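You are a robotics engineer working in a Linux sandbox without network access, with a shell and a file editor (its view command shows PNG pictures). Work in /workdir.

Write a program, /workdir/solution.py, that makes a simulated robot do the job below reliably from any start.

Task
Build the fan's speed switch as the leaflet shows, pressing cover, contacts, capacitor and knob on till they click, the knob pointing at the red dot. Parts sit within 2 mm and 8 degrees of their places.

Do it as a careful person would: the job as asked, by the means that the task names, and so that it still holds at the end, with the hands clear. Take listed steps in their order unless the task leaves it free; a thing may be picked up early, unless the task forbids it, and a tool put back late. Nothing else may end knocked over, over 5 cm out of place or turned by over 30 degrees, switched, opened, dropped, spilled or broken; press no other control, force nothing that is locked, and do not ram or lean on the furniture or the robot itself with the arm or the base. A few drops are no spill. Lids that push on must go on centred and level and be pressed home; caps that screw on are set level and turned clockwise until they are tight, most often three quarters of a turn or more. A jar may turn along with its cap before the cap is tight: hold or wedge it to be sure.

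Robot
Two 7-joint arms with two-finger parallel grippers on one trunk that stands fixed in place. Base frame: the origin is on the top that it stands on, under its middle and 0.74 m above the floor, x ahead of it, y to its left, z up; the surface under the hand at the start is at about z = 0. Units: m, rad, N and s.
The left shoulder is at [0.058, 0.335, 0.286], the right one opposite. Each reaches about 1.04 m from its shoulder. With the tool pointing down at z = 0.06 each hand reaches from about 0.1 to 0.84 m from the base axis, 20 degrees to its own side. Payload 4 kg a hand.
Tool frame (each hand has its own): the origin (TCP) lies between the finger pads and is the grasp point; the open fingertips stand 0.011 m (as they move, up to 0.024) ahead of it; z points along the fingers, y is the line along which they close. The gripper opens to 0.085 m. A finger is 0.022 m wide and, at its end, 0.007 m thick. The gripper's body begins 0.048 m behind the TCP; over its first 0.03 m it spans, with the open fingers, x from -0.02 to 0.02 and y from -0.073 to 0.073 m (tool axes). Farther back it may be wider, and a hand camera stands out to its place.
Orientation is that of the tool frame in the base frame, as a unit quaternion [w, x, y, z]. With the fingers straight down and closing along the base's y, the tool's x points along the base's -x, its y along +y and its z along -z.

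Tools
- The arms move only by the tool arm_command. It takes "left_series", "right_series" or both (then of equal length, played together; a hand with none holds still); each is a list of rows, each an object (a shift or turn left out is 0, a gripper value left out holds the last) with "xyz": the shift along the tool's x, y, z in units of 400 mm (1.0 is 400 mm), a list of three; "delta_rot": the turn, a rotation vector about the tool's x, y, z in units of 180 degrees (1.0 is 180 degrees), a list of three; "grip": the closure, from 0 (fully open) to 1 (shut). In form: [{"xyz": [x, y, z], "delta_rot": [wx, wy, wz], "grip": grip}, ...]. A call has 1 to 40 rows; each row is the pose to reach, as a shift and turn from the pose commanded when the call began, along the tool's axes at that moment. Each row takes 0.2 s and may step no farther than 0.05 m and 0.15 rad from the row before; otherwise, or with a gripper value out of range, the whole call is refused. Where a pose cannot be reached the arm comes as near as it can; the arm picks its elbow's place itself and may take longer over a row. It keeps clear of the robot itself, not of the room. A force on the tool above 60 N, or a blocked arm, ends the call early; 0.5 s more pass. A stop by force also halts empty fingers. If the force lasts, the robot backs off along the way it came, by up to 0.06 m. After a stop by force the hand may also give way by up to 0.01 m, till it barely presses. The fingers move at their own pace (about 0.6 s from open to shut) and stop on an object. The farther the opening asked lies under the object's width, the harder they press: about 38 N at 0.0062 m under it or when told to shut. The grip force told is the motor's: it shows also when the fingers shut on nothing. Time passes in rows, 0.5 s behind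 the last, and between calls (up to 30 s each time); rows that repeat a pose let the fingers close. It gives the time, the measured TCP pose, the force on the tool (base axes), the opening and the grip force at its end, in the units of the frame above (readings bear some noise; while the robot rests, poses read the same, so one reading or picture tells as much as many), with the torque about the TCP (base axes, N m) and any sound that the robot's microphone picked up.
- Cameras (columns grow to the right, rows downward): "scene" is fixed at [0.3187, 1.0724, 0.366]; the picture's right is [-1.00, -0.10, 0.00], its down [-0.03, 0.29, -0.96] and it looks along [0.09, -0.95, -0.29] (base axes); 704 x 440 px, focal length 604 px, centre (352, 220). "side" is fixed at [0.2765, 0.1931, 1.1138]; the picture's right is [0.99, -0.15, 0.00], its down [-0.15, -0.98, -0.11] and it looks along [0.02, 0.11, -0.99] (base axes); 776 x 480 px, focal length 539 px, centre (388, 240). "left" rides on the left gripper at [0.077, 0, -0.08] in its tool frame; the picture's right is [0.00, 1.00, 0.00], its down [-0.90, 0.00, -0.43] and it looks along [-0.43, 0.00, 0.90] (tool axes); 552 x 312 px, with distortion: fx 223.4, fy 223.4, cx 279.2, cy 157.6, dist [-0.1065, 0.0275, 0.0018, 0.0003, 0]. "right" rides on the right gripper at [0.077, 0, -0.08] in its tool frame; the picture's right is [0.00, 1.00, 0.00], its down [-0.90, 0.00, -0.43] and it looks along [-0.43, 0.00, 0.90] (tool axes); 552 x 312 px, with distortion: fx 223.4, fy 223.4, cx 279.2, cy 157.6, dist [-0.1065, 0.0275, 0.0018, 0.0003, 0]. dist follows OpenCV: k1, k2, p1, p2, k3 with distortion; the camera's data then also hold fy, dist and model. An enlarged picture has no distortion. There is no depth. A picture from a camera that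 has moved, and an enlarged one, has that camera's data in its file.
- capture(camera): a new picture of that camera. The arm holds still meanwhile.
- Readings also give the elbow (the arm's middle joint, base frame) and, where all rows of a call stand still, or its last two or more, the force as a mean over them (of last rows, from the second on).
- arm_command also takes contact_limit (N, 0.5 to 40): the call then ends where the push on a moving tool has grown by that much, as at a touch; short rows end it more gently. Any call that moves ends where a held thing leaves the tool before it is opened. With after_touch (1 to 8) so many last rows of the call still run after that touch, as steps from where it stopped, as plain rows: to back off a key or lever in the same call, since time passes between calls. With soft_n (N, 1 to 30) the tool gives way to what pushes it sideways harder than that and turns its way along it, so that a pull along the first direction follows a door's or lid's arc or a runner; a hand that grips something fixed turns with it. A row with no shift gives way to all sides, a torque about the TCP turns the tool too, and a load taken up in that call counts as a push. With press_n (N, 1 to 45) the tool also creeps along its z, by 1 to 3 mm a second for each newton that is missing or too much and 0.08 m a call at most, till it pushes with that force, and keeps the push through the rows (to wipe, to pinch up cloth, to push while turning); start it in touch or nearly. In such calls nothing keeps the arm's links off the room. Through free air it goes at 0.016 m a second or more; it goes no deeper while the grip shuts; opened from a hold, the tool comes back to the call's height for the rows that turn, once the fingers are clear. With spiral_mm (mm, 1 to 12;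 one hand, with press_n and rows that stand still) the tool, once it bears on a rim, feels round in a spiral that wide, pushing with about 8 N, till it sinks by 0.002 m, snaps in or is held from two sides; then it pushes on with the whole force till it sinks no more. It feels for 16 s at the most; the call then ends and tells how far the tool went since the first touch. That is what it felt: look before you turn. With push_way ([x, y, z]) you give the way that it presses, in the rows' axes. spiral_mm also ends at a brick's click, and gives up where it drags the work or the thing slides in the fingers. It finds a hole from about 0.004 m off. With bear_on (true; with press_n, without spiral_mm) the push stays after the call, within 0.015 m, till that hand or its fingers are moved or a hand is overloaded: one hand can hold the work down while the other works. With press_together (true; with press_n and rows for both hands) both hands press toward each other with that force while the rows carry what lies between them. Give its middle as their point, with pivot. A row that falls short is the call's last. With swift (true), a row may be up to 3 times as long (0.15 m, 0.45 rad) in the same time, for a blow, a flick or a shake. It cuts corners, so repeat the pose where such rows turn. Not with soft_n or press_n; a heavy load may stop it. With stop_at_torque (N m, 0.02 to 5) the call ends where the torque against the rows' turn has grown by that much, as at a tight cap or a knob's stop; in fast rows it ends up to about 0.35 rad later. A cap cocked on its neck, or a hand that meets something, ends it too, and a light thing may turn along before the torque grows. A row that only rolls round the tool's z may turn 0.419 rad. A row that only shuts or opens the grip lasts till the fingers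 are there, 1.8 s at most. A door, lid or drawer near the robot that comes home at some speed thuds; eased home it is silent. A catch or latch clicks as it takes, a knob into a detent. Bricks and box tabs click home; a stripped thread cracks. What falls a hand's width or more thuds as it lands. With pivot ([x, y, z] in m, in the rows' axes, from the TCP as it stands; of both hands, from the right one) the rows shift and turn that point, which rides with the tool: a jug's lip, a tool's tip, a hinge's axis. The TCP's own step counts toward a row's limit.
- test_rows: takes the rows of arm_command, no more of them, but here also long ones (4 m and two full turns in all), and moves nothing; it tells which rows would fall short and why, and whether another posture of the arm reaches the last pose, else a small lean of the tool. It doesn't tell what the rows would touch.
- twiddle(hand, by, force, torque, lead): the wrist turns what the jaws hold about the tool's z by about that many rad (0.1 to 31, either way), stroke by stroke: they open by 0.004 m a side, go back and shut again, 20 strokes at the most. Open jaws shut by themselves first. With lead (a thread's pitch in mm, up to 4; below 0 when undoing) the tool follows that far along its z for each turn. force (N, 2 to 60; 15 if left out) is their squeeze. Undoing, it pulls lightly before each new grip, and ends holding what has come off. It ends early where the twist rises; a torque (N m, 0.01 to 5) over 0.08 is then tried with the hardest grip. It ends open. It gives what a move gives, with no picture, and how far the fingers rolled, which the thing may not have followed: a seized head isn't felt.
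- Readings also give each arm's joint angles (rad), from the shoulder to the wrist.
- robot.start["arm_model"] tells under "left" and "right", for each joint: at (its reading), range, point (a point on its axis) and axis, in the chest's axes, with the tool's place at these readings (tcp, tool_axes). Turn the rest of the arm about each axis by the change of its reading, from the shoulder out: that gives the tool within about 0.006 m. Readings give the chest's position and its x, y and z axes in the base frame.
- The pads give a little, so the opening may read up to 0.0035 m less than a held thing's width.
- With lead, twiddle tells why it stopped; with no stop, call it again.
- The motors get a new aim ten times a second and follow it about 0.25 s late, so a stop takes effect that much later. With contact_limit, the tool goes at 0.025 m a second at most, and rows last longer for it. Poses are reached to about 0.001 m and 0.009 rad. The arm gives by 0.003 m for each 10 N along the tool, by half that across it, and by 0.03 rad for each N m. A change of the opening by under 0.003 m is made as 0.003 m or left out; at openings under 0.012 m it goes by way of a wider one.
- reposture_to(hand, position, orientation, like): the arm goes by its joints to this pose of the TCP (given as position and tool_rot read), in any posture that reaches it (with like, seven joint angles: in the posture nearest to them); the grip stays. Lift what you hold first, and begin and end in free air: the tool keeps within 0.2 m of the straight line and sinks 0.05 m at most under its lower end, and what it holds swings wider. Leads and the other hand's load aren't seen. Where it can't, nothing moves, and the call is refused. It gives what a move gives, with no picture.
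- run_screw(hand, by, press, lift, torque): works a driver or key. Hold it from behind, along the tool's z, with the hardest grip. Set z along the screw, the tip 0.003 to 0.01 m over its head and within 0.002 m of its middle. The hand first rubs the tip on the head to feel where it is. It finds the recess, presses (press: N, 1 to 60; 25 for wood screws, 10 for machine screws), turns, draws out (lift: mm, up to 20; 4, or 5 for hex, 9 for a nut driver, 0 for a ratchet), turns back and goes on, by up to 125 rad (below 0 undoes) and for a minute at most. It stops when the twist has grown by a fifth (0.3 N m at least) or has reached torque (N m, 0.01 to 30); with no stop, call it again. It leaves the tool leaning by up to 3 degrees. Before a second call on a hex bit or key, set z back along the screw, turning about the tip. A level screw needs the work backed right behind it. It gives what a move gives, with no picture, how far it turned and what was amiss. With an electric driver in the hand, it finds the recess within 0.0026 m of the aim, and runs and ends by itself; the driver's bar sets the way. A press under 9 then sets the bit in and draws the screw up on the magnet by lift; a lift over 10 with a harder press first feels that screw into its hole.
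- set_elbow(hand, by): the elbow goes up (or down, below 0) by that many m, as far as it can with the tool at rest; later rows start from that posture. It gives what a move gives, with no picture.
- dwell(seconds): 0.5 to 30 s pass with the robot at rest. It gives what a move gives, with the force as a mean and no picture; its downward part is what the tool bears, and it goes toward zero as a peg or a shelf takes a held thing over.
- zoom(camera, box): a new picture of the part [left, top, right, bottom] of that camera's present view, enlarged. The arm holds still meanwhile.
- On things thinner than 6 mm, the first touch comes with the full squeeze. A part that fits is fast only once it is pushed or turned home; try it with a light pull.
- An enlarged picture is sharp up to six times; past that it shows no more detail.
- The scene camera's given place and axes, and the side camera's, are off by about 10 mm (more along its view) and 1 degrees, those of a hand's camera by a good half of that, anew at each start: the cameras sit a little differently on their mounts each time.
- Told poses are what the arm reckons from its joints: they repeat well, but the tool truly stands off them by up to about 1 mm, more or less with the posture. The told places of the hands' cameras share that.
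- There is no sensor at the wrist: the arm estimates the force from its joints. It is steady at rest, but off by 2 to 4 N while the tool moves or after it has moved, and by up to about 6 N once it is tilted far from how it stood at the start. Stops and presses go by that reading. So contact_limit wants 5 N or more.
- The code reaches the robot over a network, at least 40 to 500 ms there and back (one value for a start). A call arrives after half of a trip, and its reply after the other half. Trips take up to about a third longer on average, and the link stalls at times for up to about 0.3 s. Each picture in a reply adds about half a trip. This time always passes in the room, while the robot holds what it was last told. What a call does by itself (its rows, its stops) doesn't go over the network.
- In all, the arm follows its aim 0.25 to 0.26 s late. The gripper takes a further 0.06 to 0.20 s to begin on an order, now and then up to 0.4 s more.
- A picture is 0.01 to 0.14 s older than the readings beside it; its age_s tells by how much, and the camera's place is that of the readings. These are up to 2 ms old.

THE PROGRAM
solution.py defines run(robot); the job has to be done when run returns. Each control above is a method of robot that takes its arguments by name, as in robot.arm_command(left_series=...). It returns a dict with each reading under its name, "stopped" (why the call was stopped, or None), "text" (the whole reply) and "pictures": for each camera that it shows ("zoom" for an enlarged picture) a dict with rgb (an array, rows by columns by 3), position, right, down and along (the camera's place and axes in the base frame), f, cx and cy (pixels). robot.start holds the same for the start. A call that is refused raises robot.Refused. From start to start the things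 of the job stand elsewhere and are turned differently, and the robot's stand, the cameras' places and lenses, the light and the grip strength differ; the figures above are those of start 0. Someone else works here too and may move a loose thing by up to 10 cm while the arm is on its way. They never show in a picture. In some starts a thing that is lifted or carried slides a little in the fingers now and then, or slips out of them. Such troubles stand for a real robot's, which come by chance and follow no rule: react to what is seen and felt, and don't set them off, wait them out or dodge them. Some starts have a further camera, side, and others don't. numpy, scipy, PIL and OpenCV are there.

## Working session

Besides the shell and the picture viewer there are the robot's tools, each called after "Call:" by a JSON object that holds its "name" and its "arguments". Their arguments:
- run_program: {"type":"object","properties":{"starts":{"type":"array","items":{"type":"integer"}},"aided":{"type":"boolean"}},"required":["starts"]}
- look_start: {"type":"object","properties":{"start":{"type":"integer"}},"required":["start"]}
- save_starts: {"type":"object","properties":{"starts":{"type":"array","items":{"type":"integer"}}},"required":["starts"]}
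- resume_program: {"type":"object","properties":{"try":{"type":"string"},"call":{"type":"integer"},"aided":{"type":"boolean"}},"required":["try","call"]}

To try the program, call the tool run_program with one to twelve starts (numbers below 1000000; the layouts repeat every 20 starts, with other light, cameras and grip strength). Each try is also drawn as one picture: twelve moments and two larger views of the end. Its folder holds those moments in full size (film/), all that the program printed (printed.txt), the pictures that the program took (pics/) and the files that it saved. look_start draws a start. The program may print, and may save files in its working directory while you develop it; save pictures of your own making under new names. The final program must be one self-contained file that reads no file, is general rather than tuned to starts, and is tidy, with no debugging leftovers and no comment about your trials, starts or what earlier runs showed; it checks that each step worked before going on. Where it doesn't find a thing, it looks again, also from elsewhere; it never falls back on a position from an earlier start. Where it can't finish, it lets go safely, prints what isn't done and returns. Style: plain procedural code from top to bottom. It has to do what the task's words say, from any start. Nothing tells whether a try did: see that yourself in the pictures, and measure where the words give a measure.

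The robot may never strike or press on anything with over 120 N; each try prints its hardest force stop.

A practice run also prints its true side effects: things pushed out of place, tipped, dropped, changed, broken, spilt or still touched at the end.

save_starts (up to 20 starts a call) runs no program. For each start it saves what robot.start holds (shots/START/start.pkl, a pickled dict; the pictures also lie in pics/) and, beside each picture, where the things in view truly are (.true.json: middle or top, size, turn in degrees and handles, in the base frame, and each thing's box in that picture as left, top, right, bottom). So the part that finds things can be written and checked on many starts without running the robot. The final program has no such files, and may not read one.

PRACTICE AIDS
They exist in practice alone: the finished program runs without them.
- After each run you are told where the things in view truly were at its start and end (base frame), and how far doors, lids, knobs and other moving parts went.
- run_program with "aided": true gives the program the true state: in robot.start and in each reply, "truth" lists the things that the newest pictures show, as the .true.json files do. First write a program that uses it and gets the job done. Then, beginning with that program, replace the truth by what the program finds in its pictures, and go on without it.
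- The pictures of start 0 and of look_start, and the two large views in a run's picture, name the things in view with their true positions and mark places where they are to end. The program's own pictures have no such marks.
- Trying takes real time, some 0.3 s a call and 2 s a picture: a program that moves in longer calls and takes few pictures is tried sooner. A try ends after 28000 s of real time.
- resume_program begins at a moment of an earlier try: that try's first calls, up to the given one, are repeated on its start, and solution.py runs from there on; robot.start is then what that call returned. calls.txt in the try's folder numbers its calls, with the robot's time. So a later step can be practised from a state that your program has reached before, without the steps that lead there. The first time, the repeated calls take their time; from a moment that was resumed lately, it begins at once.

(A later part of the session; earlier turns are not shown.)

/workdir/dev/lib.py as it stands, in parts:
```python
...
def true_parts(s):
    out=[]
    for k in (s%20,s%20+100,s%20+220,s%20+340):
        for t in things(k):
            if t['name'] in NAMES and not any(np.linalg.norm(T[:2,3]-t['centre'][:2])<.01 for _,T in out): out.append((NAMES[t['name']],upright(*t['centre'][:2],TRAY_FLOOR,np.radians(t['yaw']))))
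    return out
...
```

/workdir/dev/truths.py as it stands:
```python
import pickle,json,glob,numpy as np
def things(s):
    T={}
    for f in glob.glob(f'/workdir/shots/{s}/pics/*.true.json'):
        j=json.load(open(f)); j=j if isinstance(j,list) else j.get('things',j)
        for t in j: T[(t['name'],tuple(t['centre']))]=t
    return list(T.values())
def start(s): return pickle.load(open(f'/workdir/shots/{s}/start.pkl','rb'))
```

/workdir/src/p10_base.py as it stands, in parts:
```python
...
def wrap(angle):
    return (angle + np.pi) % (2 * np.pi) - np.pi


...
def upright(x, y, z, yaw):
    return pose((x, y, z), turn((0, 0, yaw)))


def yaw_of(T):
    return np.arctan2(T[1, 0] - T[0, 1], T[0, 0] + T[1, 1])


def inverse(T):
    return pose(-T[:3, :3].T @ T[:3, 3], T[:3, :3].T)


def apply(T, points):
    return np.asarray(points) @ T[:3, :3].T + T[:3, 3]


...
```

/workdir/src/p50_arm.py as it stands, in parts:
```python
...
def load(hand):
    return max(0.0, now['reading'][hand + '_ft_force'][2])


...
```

```bash
cd /workdir && ls runs | tail -12; grep -n "TROUBLE\|leant\|unreachable\|choose\|=====\|trays" runs/024_*401*/trace.txt | cut -c1-250 | sed -n 1,80p
```

```text
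023_start45
023_start47
023_start64
023_start74
023_start79
023_start81
024_start401
024_start404
024_start407
024_start414
024_start418
024_start419
32:  trays [[0.23, 0.159], [0.237, -0.329]] bench -96 -> -89
33:===== 0 latch bar t 61.1 call 37
38:  choose pick_up left cost 1.1 gap 14 lean [-0. -0.] rolls [-0.89 -0.54] 6.6s
65:===== 1 spring t 106.9 call 67
66:  choose pick_up left cost 6.7 gap 24 lean [0.29 0.17] rolls [-0.11 -0.43] 0.6s
89:===== 2 spring t 135.8 call 84
90:  choose pick_up left cost 2.8 gap 24 lean [-0. -0.] rolls [ 0.13 -0.51] 0.7s
111:===== 3 spring t 160.5 call 99
112:  choose pick_up left cost 4.1 gap 24 lean [0.1  0.06] rolls [ 0.06 -0.44] 0.7s
134:===== 4 spring t 191.4 call 115
135:  choose pick_up left cost 5.4 gap 24 lean [0.19 0.11] rolls [-0.02 -0.39] 0.8s
157:===== 5 red key t 217.4 call 131
158:  choose pick_up left cost 0.4 gap 37 lean [-0. -0.] rolls [-0.65 -0.54] 0.7s
180:===== 6 white key t 243.8 call 147
200:  choose pick_up right cost 4.2 gap 37 lean [ 0. -0.] rolls [0.31 0.28] 45.3s
205:!!! TROUBLE sight_part the white key is not where it was
211:  choose pick_up right cost 0.2 gap 37 lean [ 0. -0.] rolls [0.38 0.28] 3.3s
233:===== 7 yellow key t 327.3 call 201
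234:  choose pick_up right cost 0.2 gap 37 lean [-0. -0.] rolls [0.41 0.3 ] 0.7s
255:===== 8 blue key t 350.3 call 216
256:  choose pick_up right cost 0.2 gap 37 lean [-0. -0.] rolls [0.33 0.33] 0.6s
278:===== 9 cover t 374.6 call 232
284:  choose pick_up left cost 4.3 gap 69 lean [-0. -0.] rolls [-0.35 -0.51] 6.5s
307:  choose press_home left cost 0.2 gap 0 lean [0. 0.] rolls [-0.51] 0.7s
314:===== 10 contact t 428.4 call 265
316:  unreachable left choose [([167, -381, 38], -179, [-0.0, -0.0]), ([247, -78, 59], 169, [0.0, 0.0])] row 3, 4, 5 (row 3: the arm would meet the robot's body; short by 0.058 m and 0.349 rad; another 
317:  unreachable left choose [([165, -381, 39], -179, [0.0, -0.11]), ([244, -78, 59], 169, [-0.02, -0.11])] row 3, 4, 5, 6 (row 3: the arm would meet the other arm; short by 0.084 m and 0.506 rad; another 
318:  unreachable left choose [([162, -381, 39], -179, [0.0, -0.22]), ([242, -77, 60], 169, [-0.04, -0.22])] row 2, 3, 4, 5, 6 (row 2: the arm would meet the robot's body; short by 0.014 m and 0.087 rad; an
319:  unreachable left choose [([159, -381, 39], -179, [0.01, -0.33]), ([239, -77, 60], 169, [-0.06, -0.32])] row 2, 3, 4, 5, 6 (row 2: the arm would meet the other arm; short by 0.022 m and 0.122 rad; anoth
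320:  unreachable left choose [([157, -381, 39], -179, [0.01, -0.44]), ([237, -76, 59], 169, [-0.08, -0.43])] row 2, 3, 4, 5, 6 (row 2: the arm would meet the other arm; short by 0.038 m and 0.227 rad; anoth
321:  unreachable left choose [([155, -381, 38], -179, [0.01, -0.55]), ([234, -76, 59], 169, [-0.1, -0.54])] row 2, 3, 4, 5, 6 (row 2: the arm would meet the other arm; short by 0.048 m and 0.297 rad; anoth
324:  choose pick_up right cost 26.7 gap 24 lean [-0.01  0.44] rolls [ 0.21 -0.79] 9.9s
329:    send r pick_up 16  {'contact_limit': 10} to [ 176.7 -380.6   38.8] err [5.5 2.2 2.7] F [-1.1, 0.7, -1.5] op 0.024 el [ 0.3   -0.31   0.631] 0.07 q7 0.534 ['the right upper arm leant on something, up to 68 N', 'hardest press of base, trunk or 
330:!!! TROUBLE pick_up the fingers met something on their way down to the contact
331:    send r lift_clear 7   to [ 176.7 -380.6  100. ] err [ 4.7  2.  -0.4] F [0.9, 1.8, -0.8] op 0.024 el [ 0.22  -0.301  0.674] 0.06 q7 0.414 ['the right upper arm leant on something, up to 34 N', 'hardest press of base, trunk or arm so far: 68 N'
333:  unreachable left choose [([168, -325, 38], -179, [-0.0, -0.0]), ([247, -78, 59], 169, [0.0, 0.0])] row 5, 6, 7 (row 5: the arm would meet the robot's body; short by 0.021 m and 0.035 rad; another 
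334:  unreachable left choose [([165, -325, 39], -179, [0.0, -0.11]), ([244, -78, 59], 169, [-0.02, -0.11])] row 5, 6, 7 (row 5: the arm would meet the other arm; short by 0.042 m and 0.087 rad; another pos
335:  choose pick_up left cost 9.8 gap 24 lean [-0.    0.11] rolls [1.37 0.89] 4.1s
359:  choose press_home left cost 0.3 gap 0 lean [0. 0.] rolls [0.96] 0.6s
366:===== 11 contact t 510.1 call 309
367:  choose pick_up left cost 3.2 gap 24 lean [-0. -0.] rolls [1.38 0.99] 0.5s
389:  choose press_home left cost 0.3 gap 0 lean [0. 0.] rolls [0.99] 0.6s
395:===== 12 contact t 560.0 call 331
396:  unreachable left go_over [([167, -351, 170], -131, [0.0, 0.0])] row 2, 3 (row 2: the arm would meet the other arm; short by 0.024 m and 0.105 rad; no clear postu
397:  unreachable left go_over [([167, -351, 170], -161, [0.0, 0.0])] row 2, 3 (row 2: the arm would meet the other arm; short by 0.026 m and 0.052 rad; no clear postu
402:  choose pick_up left cost 3.2 gap 24 lean [ 0. -0.] rolls [1.4  1.02] 2.3s
422:===== 13 capacitor t 596.3 call 357
423:  choose pick_up left cost 0.3 gap 32 lean [0. 0.] rolls [-0.26 -0.74] 0.3s
445:  choose press_home left cost 0.2 gap 0 lean [0. 0.] rolls [-0.75] 0.6s
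452:===== 14 knob t 631.2 call 380
453:  choose pick_up left cost 0.1 gap 44 lean [-0.  0.] rolls [ 0.29 -0.08] 0.6s
474:  choose press_home left cost 0.7 gap 0 lean [0. 0.] rolls [-0.6] 0.7s
```

```bash
cd /workdir && grep -n "TROUBLE\|leant\|unreachable\|choose\|=====\|trays" runs/024_*414*/trace.txt | cut -c1-250 | sed -n 1,90p
```

```text
18:  trays [[0.263, 0.365], [0.229, -0.131]] bench -96 -> -94
19:===== 0 latch bar t 27.3 call 23
40:  choose pick_up right cost 11.9 gap 14 lean [ 0.11 -0.  ] rolls [0.35 0.27] 40.1s
71:===== 1 spring t 95.7 call 76
72:  unreachable right choose [([188, 299, 32], -90, [-0.0, 0.0]), ([142, 167, 52], -89, [0.0, 0.0])]  row 2, 3, 4, 5, 6 (row 2: the arm would meet the robot's body; short by 0.015 m and 0.14 rad; an
73:  unreachable right choose [([188, 299, 32], -120, [-0.0, 0.0]), ([142, 167, 52], -89, [0.0, 0.0])]  row 3, 4, 5, 6 (row 3: the arm would meet the other arm; short by 0.012 m and 0.14 rad; another 
74:  unreachable right choose [([188, 299, 32], -60, [-0.0, 0.0]), ([142, 167, 52], -89, [0.0, 0.0])]  row 2, 3, 4, 5 (row 2: the arm would meet the robot's body; short by 0.082 m and 0.489 rad; anot
75:  choose pick_up right cost 2.9 gap 24 lean [-0.  0.] rolls [-0.85  0.19] 1.7s
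81:!!! TROUBLE sight_part the spring is not where it was
83:  choose pick_up right cost 2.7 gap 24 lean [-0.  0.] rolls [0.19 0.19] 0.4s
90:!!! TROUBLE travel the right arm does not reach its goal
95:  choose pick_up right cost 5.4 gap 24 lean [ 0.22 -0.  ] rolls [0.19 0.22] 0.3s
118:===== 2 spring t 153.2 call 114
119:  unreachable right choose [([191, 384, 33], -90, [0.11, 0.0]), ([143, 139, 53], -89, [0.11, 0.0])]  row 2, 3, 4 (row 2: the arm would meet the robot's body; short by 0.085 m and 0.035 rad; another
120:  unreachable right choose [([190, 385, 33], -120, [0.1, -0.05]), ([143, 139, 53], -89, [0.11, 0.0])]  row 2, 3, 4, 5 (row 2: the arm would meet the robot's body; short by 0.105 m and 0.262 rad; anot
121:  unreachable right choose [([192, 385, 33], -60, [0.1, 0.06]), ([143, 139, 53], -89, [0.11, 0.0])]  row 2, 3, 4, 5 (row 2: the arm would meet the other arm; short by 0.122 m and 0.262 rad; another
122:  choose pick_up right cost 4.3 gap 24 lean [ 0.06 -0.1 ] rolls [-0.91  0.22] 1.5s
144:===== 3 spring t 175.7 call 133
149:  unreachable right choose [([188, 341, 32], -90, [-0.0, -0.0]), ([143, 115, 52], -88, [0.0, 0.0])]  row 2, 3, 4, 5, 6, 7 (row 2: the arm would meet the robot's body; short by 0.013 m and 0.175 rad
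150:  unreachable right choose [([188, 341, 32], -150, [-0.0, -0.0]), ([143, 115, 52], -88, [0.0, 0.0])]  row 4, 5, 6 (row 4: the arm would meet the robot's body; short by 0.052 m and 0.244 rad; another
151:  choose pick_up right cost 3.1 gap 24 lean [-0. -0.] rolls [-1.38  0.21] 4.1s
173:===== 4 spring t 204.7 call 159
174:  choose pick_up right cost 3.1 gap 24 lean [ 0. -0.] rolls [-1.33  0.22] 0.5s
198:===== 5 red key t 235.3 call 177
199:  choose pick_up right cost 0.1 gap 37 lean [ 0. -0.] rolls [0.24 0.19] 0.3s
220:===== 6 white key t 255.3 call 192
221:  choose pick_up right cost 2.8 gap 37 lean [ 0.22 -0.01] rolls [0.24 0.23] 0.3s
244:===== 7 yellow key t 277.9 call 209
245:  choose pick_up right cost 0.1 gap 37 lean [-0. -0.] rolls [0.26 0.21] 0.4s
266:===== 8 blue key t 297.3 call 224
267:  choose pick_up right cost 1.5 gap 37 lean [ 0.11 -0.  ] rolls [0.25 0.24] 0.4s
289:===== 9 cover t 318.9 call 240
291:!!! TROUBLE travel a move was stopped: stopped in row 8 (left hand): the arm was blocked (arm near the other arm); the commanded pose is now the measured one
297:  choose pick_up left cost 11.4 gap 69 lean [ 0.11 -0.01] rolls [-0.49 -0.34] 5.4s
326:  choose press_home left cost 6.7 gap 0 lean [0.11 0.  ] rolls [-0.36] 0.5s
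333:===== 10 contact t 373.7 call 279
334:  choose pick_up left cost 1.9 gap 24 lean [0.01 0.11] rolls [1.23 0.83] 0.2s
354:===== 11 contact t 398.8 call 295
355:  choose pick_up left cost 3.2 gap 24 lean [0. 0.] rolls [1.26 1.  ] 0.2s
377:  choose press_home left cost 0.3 gap 0 lean [0. 0.] rolls [1.] 0.3s
383:===== 12 contact t 434.3 call 317
384:  choose pick_up left cost 3.2 gap 24 lean [-0.  0.] rolls [1.33 1.05] 0.2s
406:  choose press_home left cost 0.3 gap 0 lean [0. 0.] rolls [1.05] 0.3s
412:===== 13 capacitor t 462.7 call 339
413:  choose pick_up left cost 1.7 gap 32 lean [ 0.11 -0.01] rolls [-0.39 -0.77] 0.2s
432:!!! TROUBLE set_in the capacitor does not go in
442:  choose pick_up left cost 1.7 gap 32 lean [ 0.11 -0.01] rolls [-0.4  -0.76] 1.1s
464:  choose press_home left cost 0.4 gap 0 lean [0. 0.] rolls [-0.88] 0.3s
471:===== 14 knob t 531.0 call 388
472:  choose pick_up left cost 0.1 gap 44 lean [0. 0.] rolls [ 0.16 -0.07] 0.3s
494:  choose press_home left cost 0.7 gap 0 lean [0. 0.] rolls [-0.6] 0.4s
```

```bash
cd /workdir && sed -n '71,96p;289,298p' runs/024_*414*/trace.txt | cut -c1-420; echo; sed -n '200,211p;322,334p' runs/024_*401*/trace.txt | cut -c1-420; python -c "
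import pickle
for s in (1,14):
    st=pickle.load(open(f'shots/{s}/start.pkl','rb')); print(st['arm_model']['left']['point'][0], st['arm_model']['right']['point'][0])
"
```

```text
===== 1 spring t 95.7 call 76
  unreachable right choose [([188, 299, 32], -90, [-0.0, 0.0]), ([142, 167, 52], -89, [0.0, 0.0])]  row 2, 3, 4, 5, 6 (row 2: the arm would meet the robot's body; short by 0.015 m and 0.14 rad; an
  unreachable right choose [([188, 299, 32], -120, [-0.0, 0.0]), ([142, 167, 52], -89, [0.0, 0.0])]  row 3, 4, 5, 6 (row 3: the arm would meet the other arm; short by 0.012 m and 0.14 rad; another 
  unreachable right choose [([188, 299, 32], -60, [-0.0, 0.0]), ([142, 167, 52], -89, [0.0, 0.0])]  row 2, 3, 4, 5 (row 2: the arm would meet the robot's body; short by 0.082 m and 0.489 rad; anot
  choose pick_up right cost 2.9 gap 24 lean [-0.  0.] rolls [-0.85  0.19] 1.7s
    send r pick_up 12 gap 0.0240  to [163.6 217.8 100.3] err [ 0.3 -0.9 -0.9] F [-0.6, -2.1, -0.2] op 0.024 el [ 0.106 -0.036  0.584] 0.01 q7 0.468  t 99.5
    send r pick_up 11 gap 0.0240  to [187.9 298.9 100. ] err [-0.5  0.9  0.1] F [-1.7, -0.7, -0.2] op 0.024 el [0.079 0.024 0.513] 0.05 q7 -0.663  t 102.2
  locate#20 sight_part spring q 0.69 d [ 1.1  0.7 -0.   0.  -0.  20.1] 0.1s
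    send r pick_up 17  {'contact_limit': 10} to [187.2 297.7  32. ] err [0.1 0.5 0.3] F [0.2, -2.0, -0.1] op 0.024 el [0.079 0.04  0.486] 0.06 q7 -0.602  t 106.4
  locate#21 sight_part spring q 0.01 d [-3.2 -2.6 -0.   0.  -0.  59.9] 0.1s
!!! TROUBLE sight_part the spring is not where it was
    send r lift_clear 8   to [187.2 297.7 100. ] err [0.1 0.4 0.3] F [-0.7, -1.9, -0.8] op 0.024 el [0.079 0.022 0.516] 0.05 q7 -0.628  t 108.7
  choose pick_up right cost 2.7 gap 24 lean [-0.  0.] rolls [0.19 0.19] 0.4s
    send r pick_up 9 gap 0.0240  to [189.5 342.8 100. ] err [0.3 0.1 0.2] F [0.3, -2.4, 0.0] op 0.024 el [0.116 0.043 0.471] 0.01 q7 0.258  t 111.3
  locate#22 sight_part spring q 0.72 d [  0.9  -1.   -0.1   0.    0.  -63.1] 0.1s
    send r pick_up 17  {'contact_limit': 10} to [188.5 341.8  32. ] err [-0.3  0.1  0. ] F [-1.1, -1.9, 1.0] op 0.024 el [0.112 0.055 0.447] 0.02 q7 0.216  t 115.4
  locate#23 sight_part spring q 0.63 d [ 0.6 -0.1  0.1  0.   0.1 -0.7] 0.1s
    send r pick_up 2 gap 0.0000  to [188.5 341.8  32. ] err [-0.3  0.2  0.2] F [-1.1, -1.9, 1.1] op 0.0125 el [0.112 0.055 0.447] 0.02 q7 0.216  t 117.0
    send r hover 12   to [142.3 167.7 102.7] err [22.7 87.2 -0. ] F [0.5, -2.9, 0.4] op 0.0125 el [ 0.088 -0.012  0.561] 0.03 q7 0.279  t 119.3
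!!! TROUBLE travel the right arm does not reach its goal
    send r put_back 6   to [188.3 341.9 102.7] err [-0.  -0.5 -0.5] F [-0.2, -3.6, -1.0] op 0.0125 el [0.114 0.042 0.474] 0.02 q7 0.211  t 121.1
    send r put_back 18  {'contact_limit': 8} to [188.3 341.9  32. ] err [-0.4 -0.3  0.3] F [-0.3, -1.9, 0.4] op 0.0125 el [0.115 0.055 0.447] 0.02 q7 0.209  t 125.3
    send r let_go 2 gap 0.0205  to [188.3 341.9  32. ] err [-0.3 -0.3  0.3] F [-0.3, -2.0, 0.4] op 0.0211 el [0.115 0.055 0.447] 0.02 q7 0.209  t 126.6
    send r lift_clear 8   to [188.3 341.9 100. ] err [ 0.3 -0.1  0.4] F [-0.6, -2.1, -1.2] op 0.0211 el [0.116 0.042 0.474] 0.02 q7 0.197  t 128.8
  choose pick_up right cost 5.4 gap 24 lean [ 0.22 -0.  ] rolls [0.19 0.22] 0.3s
    send r pick_up 4 gap 0.0240  to [192.6 425.8 100. ] err [0.3 0.  0.2] F [0.1, -2.4, -0.5] op 0.024 el [0.126 0.054 0.444] 0.01 q7 0.248  t 130.4
===== 9 cover t 318.9 call 240
    send r go_over 9 gap 0.0850  to [187.9 328.9 170. ] err [ -8.6 -50.2 -13.3] F [2.0, -1.6, -0.4] op 0.0851 el [ 0.115 -0.02   0.565] 0.01 q7 0.272 ['stops so far: 1', 'stopped in row 8 (left hand): the arm was blocked (arm near the other arm); the commanded pose is now the measured one'] t 321.4
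!!! TROUBLE travel a move was stopped: stopped in row 8 (left hand): the arm was blocked (arm near the other arm); the commanded pose is now the measured one
    send r go_over 12 gap 0.0850  to [ 228.6 -101.4  170. ] err [-0.5 -0.6 -1. ] F [1.3, -2.9, -0.2] op 0.0851 el [ 0.096 -0.281  0.702] 0.00 q7 0.705 ['stops so far: 1'] t 324.6
  mosaic#89 [ 228.6 -131.4    3.5]
  parts [('cover', [288.7, -133.4, 3.4], -94, 0.88), ('contact', [156.8, -125.5, 3.5], 86, 0.79), ('contact', [160.0, -69.7, 3.5], 86, 0.77), ('contact', [153.4, -181.4, 3.5], 86, 0.74), ('capacitor', [215.6, -85.0, 3.4], 86, 0.73), ('knob', [210.2, -172.0, 3.5], -91, 0.67)] 2.5s
  odd truth []
    send r park 12   to [ 308.7 -435.1  200. ] err [ 0.4 -0.2  2.6] F [0.6, -0.7, 0.3] op 0.0851 el [ 0.085 -0.33   0.706] 0.01 q7 0.719 ['stops so far: 1'] t 330.7
  choose pick_up left cost 11.4 gap 69 lean [ 0.11 -0.01] rolls [-0.49 -0.34] 5.4s
    send l pick_up 7 gap 0.0690  to [272. 490. 174.] err [0.1 0.  0.1] F [-1.6, 1.5, -1.3] op 0.0691 el [0.089 0.354 0.705] 0.00 q7 1.285 ['stops so far: 1'] t 332.7

  choose pick_up right cost 4.2 gap 37 lean [ 0. -0.] rolls [0.31 0.28] 45.3s
    send r pick_up 13 gap 0.0370  to [217.2 221.1 100. ] err [-2.1 -0.3  0. ] F [-1.5, 1.3, -0.3] op 0.0372 el [ 0.153 -0.038  0.574] 0.01 q7 0.304  t 287.9
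  locate#60 sight_part white key q 0.70 d [-0.1 -1.1  0.2  0.1  0.1 -2.5] 0.1s
    send r pick_up 16  {'contact_limit': 10} to [216.1 221.1  37.8] err [ 0.3  0.4 -0.3] F [-2.2, 2.2, -1.5] op 0.0372 el [ 0.159 -0.015  0.547] 0.01 q7 0.297  t 292.4
  locate#61 sight_part white key q 0.11 d [ 3.6  2.4 -0.   0.   0.  -1. ] 0.2s
!!! TROUBLE sight_part the white key is not where it was
    send r lift_clear 8   to [216.1 221.1 100. ] err [ 0.7  0.7 -0.2] F [0.3, 0.7, -1.6] op 0.0372 el [ 0.154 -0.039  0.575] 0.01 q7 0.295  t 295.3
    send r go_over 6 gap 0.0850  to [217.2 251.1 170. ] err [ 0.1 -0.7  0.3] F [0.8, 0.3, -2.0] op 0.0852 el [ 0.141 -0.04   0.58 ] 0.00 q7 0.089  t 298.1
  mosaic#62 [217.2 221.1   3.5]
  parts [('blue key', [217.4, 177.5, 3.5], 92, 0.83), ('white key', [162.1, 184.0, 3.5], 101, 0.7)] 3.0s
  odd truth []
  choose pick_up right cost 0.2 gap 37 lean [ 0. -0.] rolls [0.38 0.28] 3.3s
    send l park 10   to [283.7 197.7 155.8] err [-0.1  0.3 -0.4] F [0.2, 0.2, 0.7] op 0.0477 el [0.108 0.305 0.703] 0.00 q7 0.545  t 434.2
    send l park 9   to [303.1 447.4 200. ] err [-0.1  0.1 -0.2] F [1.6, 1.6, 0.4] op 0.0477 el [0.084 0.335 0.706] 0.01 q7 0.565  t 436.8
  choose pick_up right cost 26.7 gap 24 lean [-0.01  0.44] rolls [ 0.21 -0.79] 9.9s
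    send r pick_up 5 gap 0.0240  to [ 187.4 -474.7  138.4] err [-1.   0.4 -0.6] F [0.8, 2.3, 0.0] op 0.024 el [ 0.174 -0.313  0.691] 0.08 q7 0.602  t 438.8
   set_elbow 0.09999999999999998 [0.047, 0.223, 0.764, 2.389, 0.044, 0.789, 0.482] [0.1578, -0.3332, 0.695] None 440.3
    send r pick_up 4 gap 0.0240  to [ 177.8 -380.8  100. ] err [-0.4 -0.2  0.6] F [0.1, 1.6, -2.2] op 0.024 el [ 0.223 -0.298  0.672] 0.06 q7 0.428  t 441.8
  locate#97 sight_part contact q 0.79 d [ -0.4  -1.1   0.1   0.    0.  -22. ] 0.1s
    send r pick_up 16  {'contact_limit': 10} to [ 176.7 -380.6   38.8] err [5.5 2.2 2.7] F [-1.1, 0.7, -1.5] op 0.024 el [ 0.3   -0.31   0.631] 0.07 q7 0.534 ['the right upper arm leant on something, up to 68 N', 'hardest press of base, trunk or arm so far: 68 N', 'stops so far: 1', 'stopped in row 16 (right hand): the arm was blocked (upper arm on something outside); the commanded pose is now the measured one'] t 44
!!! TROUBLE pick_up the fingers met something on their way down to the contact
    send r lift_clear 7   to [ 176.7 -380.6  100. ] err [ 4.7  2.  -0.4] F [0.9, 1.8, -0.8] op 0.024 el [ 0.22  -0.301  0.674] 0.06 q7 0.414 ['the right upper arm leant on something, up to 34 N', 'hardest press of base, trunk or arm so far: 68 N', 'stops so far: 1'] t 448.7
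    send r park 12   to [ 145.1 -586.2  200. ] err [ 0.1 -0.4  0.3] F [1.2, 0.5, -0.5] op 0.024 el [ 0.088 -0.347  0.705] 0.02 q7 0.323 ['hardest press of base, trunk or arm so far: 68 N', 'stops so far: 1'] t 451.9
  unreachable left choose [([168, -325, 38], -179, [-0.0, -0.0]), ([247, -78, 59], 169, [0.0, 0.0])] row 5, 6, 7 (row 5: the arm would meet the robot's body; short by 0.021 m and 0.035 rad; another 
  unreachable left choose [([165, -325, 39], -179, [0.0, -0.11]), ([244, -78, 59], 169, [-0.02, -0.11])] row 5, 6, 7 (row 5: the arm would meet the other arm; short by 0.042 m and 0.087 rad; another pos
[0.06, 0.33, -0.1283] [0.06, -0.33, -0.1283]
[0.06, 0.33, -0.1283] [0.06, -0.33, -0.1283]
```

```bash
cd /workdir && ls runs/024_start414 runs/024_start414/film | head -40
```

```text
runs/024_start414:
calls.txt
film
film.png
log.pkl
pics
printed.txt
solution.py
state0.pkl
state1.pkl
state10.pkl
state11.pkl
state12.pkl
state13.pkl
state14.pkl
state2.pkl
state3.pkl
state4.pkl
state5.pkl
state6.pkl
state7.pkl
state8.pkl
state9.pkl
trace.txt

runs/024_start414/film:
00_0s.png
01_25s.png
02_58s.png
03_80s.png
04_102s.png
05_135s.png
06_183s.png
07_232s.png
08_291s.png
09_365s.png
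10_477s.png
11_570s.png
```

View /workdir/runs/024_start414/film.png

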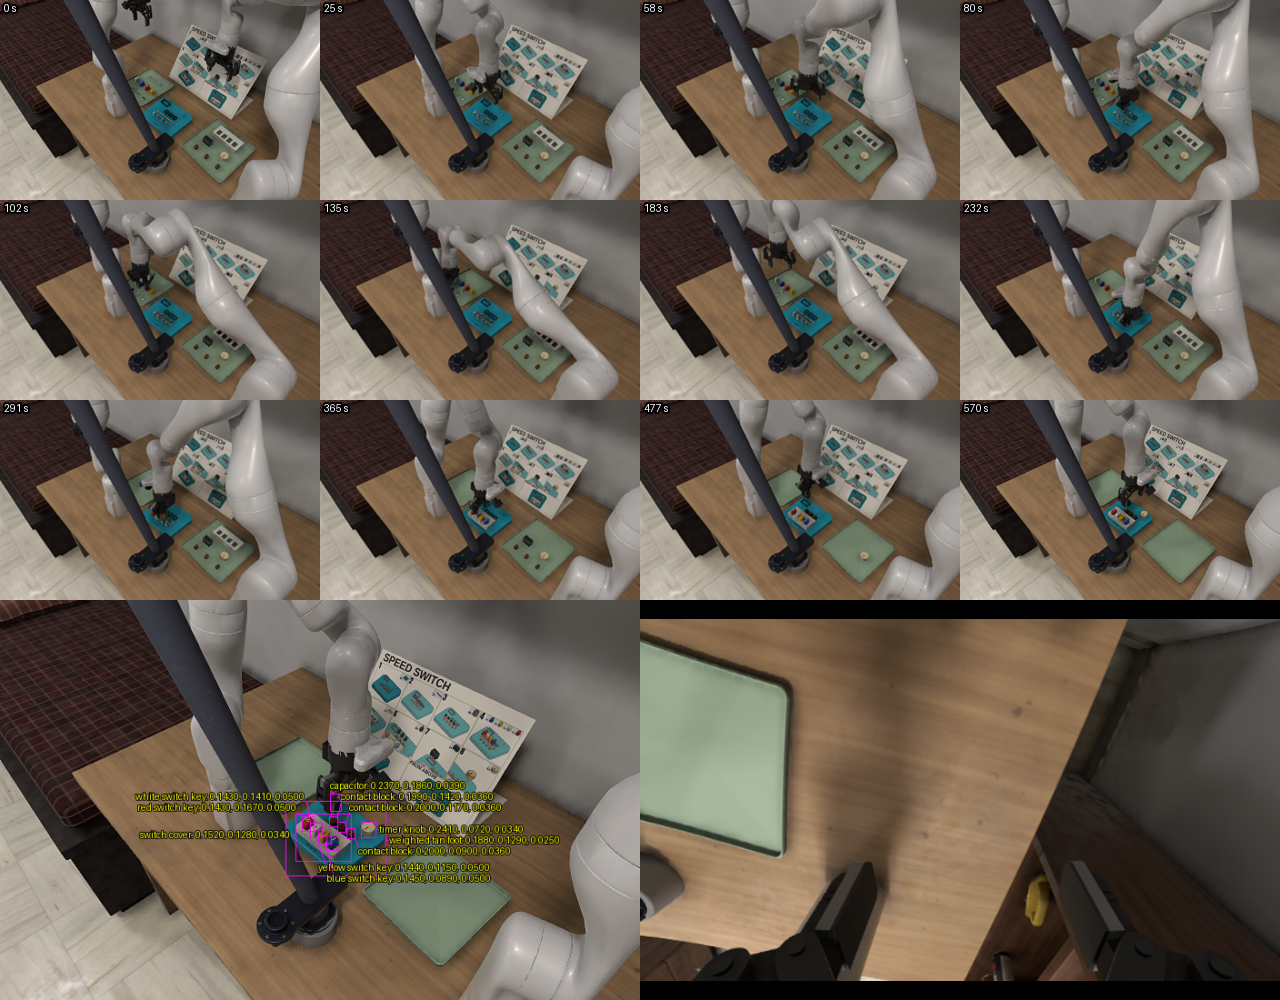

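```bash
cd /workdir && cat > dev/t_geo.py <<'E'
exec(open('/workdir/dev/lib.py').read())
for s in range(20):
    ts=[t for k in (s,s+100,s+220,s+340) for t in things(k)]
    f=[t for t in ts if 'foot' in t['name']][0]
    tr=[]
    for t in ts:
        if 'tray' in t['name'] and not any(np.linalg.norm(t['centre'][:2]-u[:2])<.05 for u in tr): tr.append(t['centre'])
    lf=[t for t in ts if 'leaf' in t['name']]
    if len(tr)<2: print(s,'trays',tr); continue
    d=tr[1]-tr[0]; yaw=np.arctan2(d[1],d[0])
    if np.cos(yaw-np.radians(f['yaw']))<0: yaw+=np.pi
    B=upright(*((tr[0]+tr[1])/2)[:2],0,yaw); I=inverse(B)
    print(s,round(np.degrees(wrap(yaw))),np.round(tr,3)[:,:2].tolist(),'half %.3f'%(np.linalg.norm(d)/2),'foot',apply(I,f['centre'])[:2],'leaf',apply(I,lf[0]['centre']) if lf else None, 'bases',apply(I,(.06,.33,0))[:2],apply(I,(.06,-.33,0))[:2])
E
OMP_NUM_THREADS=1 python dev/t_geo.py; grep -H "  trays" runs/02[34]*/trace.txt | cut -c1-120
```

```text
0 trays []
1 trays []
2 trays []
3 trays []
4 trays []
5 trays []
6 trays []
7 trays []
8 trays []
9 trays []
10 trays []
11 trays []
12 trays []
13 trays []
14 trays []
15 trays []
16 trays []
17 trays []
18 trays []
runs/024_start401/trace.txt:  trays [[0.23, 0.159], [0.237, -0.329]] bench -96 -> -89
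runs/024_start404/trace.txt:  trays [[0.227, 0.164], [0.244, -0.322]] bench -90 -> -88
runs/024_start407/trace.txt:  trays [[0.557, 0.377], [0.204, 0.06]] bench -150 -> -138
runs/024_start414/trace.txt:  trays [[0.263, 0.365], [0.229, -0.131]] bench -96 -> -94
runs/024_start418/trace.txt:  trays [[0.221, 0.014], [0.532, -0.351]] bench -54 -> -50
runs/024_start419/trace.txt:  trays [[0.261, 0.367], [0.237, -0.124]] bench -93 -> -93Traceback (most recent call last):
  File "/workdir/dev/t_geo.py", line 7, in <module>
    if 'tray' in t['name'] and not any(np.linalg.norm(t['centre'][:2]-u[:2])<.05 for u in tr): tr.append(t['centre'])
                                   ~~~^^^^^^^^^^^^^^^^^^^^^^^^^^^^^^^^^^^^^^^^^^^^^^^^^^^^^^^
  File "/workdir/dev/t_geo.py", line 7, in <genexpr>
    if 'tray' in t['name'] and not any(np.linalg.norm(t['centre'][:2]-u[:2])<.05 for u in tr): tr.append(t['centre'])
                                                      ~~~~~~~~~~~~~~~^~~~~~
TypeError: unsupported operand type(s) for -: 'list' and 'list'
```

```bash
cd /workdir && cat > dev/t_geo.py <<'E'
exec(open('/workdir/dev/lib.py').read())
for s in range(20):
    ts=[t for k in (s,s+100,s+220,s+340) for t in things(k)]
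    if s in (0,19): print({t['name'] for t in ts})
    f=[t for t in ts if 'foot' in t['name']][0]
    P=true_parts(s); bar=[T for k,T in P if k=='latch bar']; cov=[T for k,T in P if k=='cover']
    lf=[t for t in ts if 'leaf' in t['name']]
    if not bar or not cov: print(s,'?'); continue
    yaw=np.radians(lf[0]['yaw']) if lf else yaw_of(bar[0])
    if np.cos(yaw-np.radians(f['yaw']))<0: yaw+=np.pi
    B=upright(*((bar[0]+cov[0])/2)[:2,3],0,yaw); I=inverse(B)
    print(s,round(np.degrees(wrap(yaw))),B[:2,3],'bar',apply(I,bar[0][:3,3])[:2],'foot',apply(I,f['centre'])[:2],'leaf',apply(I,lf[0]['centre']) if lf else None, 'bases',apply(I,(.06,.33,0))[:2],apply(I,(.06,-.33,0))[:2])
E
OMP_NUM_THREADS=1 python dev/t_geo.py
```

```text
{'weighted fan foot', 'blue switch key', 'key spring', 'latch bar', 'switch cover', 'capacitor', 'timer knob', 'contact block', 'yellow switch key', 'white switch key', 'red switch key'}
0 -118 [0.444 0.163] bar [-0.243  0.073] foot [-0.005 -0.113] leaf None bases [ 0.032 -0.417] [ 0.615 -0.107]
1 -88 [ 0.295 -0.084] bar [-0.242  0.004] foot [ 0.002 -0.064] leaf None bases [-0.421 -0.221] [ 0.238 -0.244]
2 -136 [0.443 0.146] bar [-0.242  0.002] foot [ 0.    -0.087] leaf None bases [ 0.148 -0.398] [0.607 0.077]
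3 -138 [0.453 0.136] bar [-0.242 -0.008] foot [ 0.02 -0.12] leaf None bases [ 0.162 -0.407] [0.603 0.083]
4 -86 [ 0.297 -0.077] bar [-0.243  0.01 ] foot [ 0.002 -0.084] leaf None bases [-0.423 -0.209] [ 0.236 -0.255]
5 -135 [0.445 0.148] bar [-0.235 -0.007] foot [-0.01  -0.084] leaf None bases [ 0.144 -0.401] [0.611 0.066]
6 -132 [0.434 0.173] bar [-0.231  0.022] foot [ 0.002 -0.043] leaf None bases [ 0.134 -0.383] [0.624 0.058]
7 -137 [0.427 0.173] bar [-0.235 -0.006] foot [-0.001 -0.044] leaf None bases [ 0.161 -0.366] [0.611 0.117]
8 -136 [0.427 0.161] bar [-0.239 -0.007] foot [ 0.001 -0.068] leaf None bases [ 0.147 -0.377] [0.605 0.098]
9 -135 [0.436 0.154] bar [-0.243  0.009] foot [-0.005 -0.092] leaf None bases [ 0.142 -0.39 ] [0.608 0.077]
10 -136 [0.432 0.167] bar [-0.235 -0.007] foot [-0.004 -0.102] leaf None bases [ 0.154 -0.376] [0.613 0.099]
11 -134 [0.43  0.154] bar [-0.238 -0.001] foot [ 0.005 -0.081] leaf None bases [ 0.13  -0.388] [0.605 0.07 ]
12 -131 [0.447 0.142] bar [-0.235  0.013] foot [ 0.004 -0.096] leaf None bases [ 0.112 -0.415] [0.61  0.018]
13 -131 [0.434 0.162] bar [-0.243  0.027] foot [-0.008 -0.105] leaf None bases [ 0.118 -0.393] [0.616 0.04 ]
14 -92 [0.306 0.113] bar [-0.247  0.009] foot [-0.012 -0.12 ] leaf [-0.018  0.192  0.133] bases [-0.208 -0.254] [ 0.451 -0.231]
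15 -138 [0.435 0.144] bar [-0.233 -0.027] foot [ 0.009 -0.105] leaf None bases [ 0.154 -0.39 ] [0.596 0.101]
16 -131 [0.436 0.155] bar [-0.241  0.037] foot [ 0.008 -0.062] leaf None bases [ 0.115 -0.399] [0.613 0.034]
17 -88 [ 0.296 -0.086] bar [-0.239  0.004] foot [ 0.013 -0.065] leaf None bases [-0.423 -0.221] [ 0.236 -0.244]
18 -44 [ 0.424 -0.124] bar [-0.238  0.021] foot [ 0.001 -0.082] leaf None bases [-0.578  0.074] [-0.119 -0.401]
{'weighted fan foot', 'blue switch key', 'contact tray', 'key spring', 'latch bar', 'switch cover', 'capacitor', 'switch leaflet', 'key tray', 'timer knob', 'contact block', 'felt oil ring', 'yellow switch key', 'white switch key', 'red switch key'}
19 -86 [0.31  0.122] bar [-0.24   0.026] foot [-0.011 -0.122] leaf [0.043 0.214 0.133] bases [-0.225 -0.235] [ 0.433 -0.281]
```

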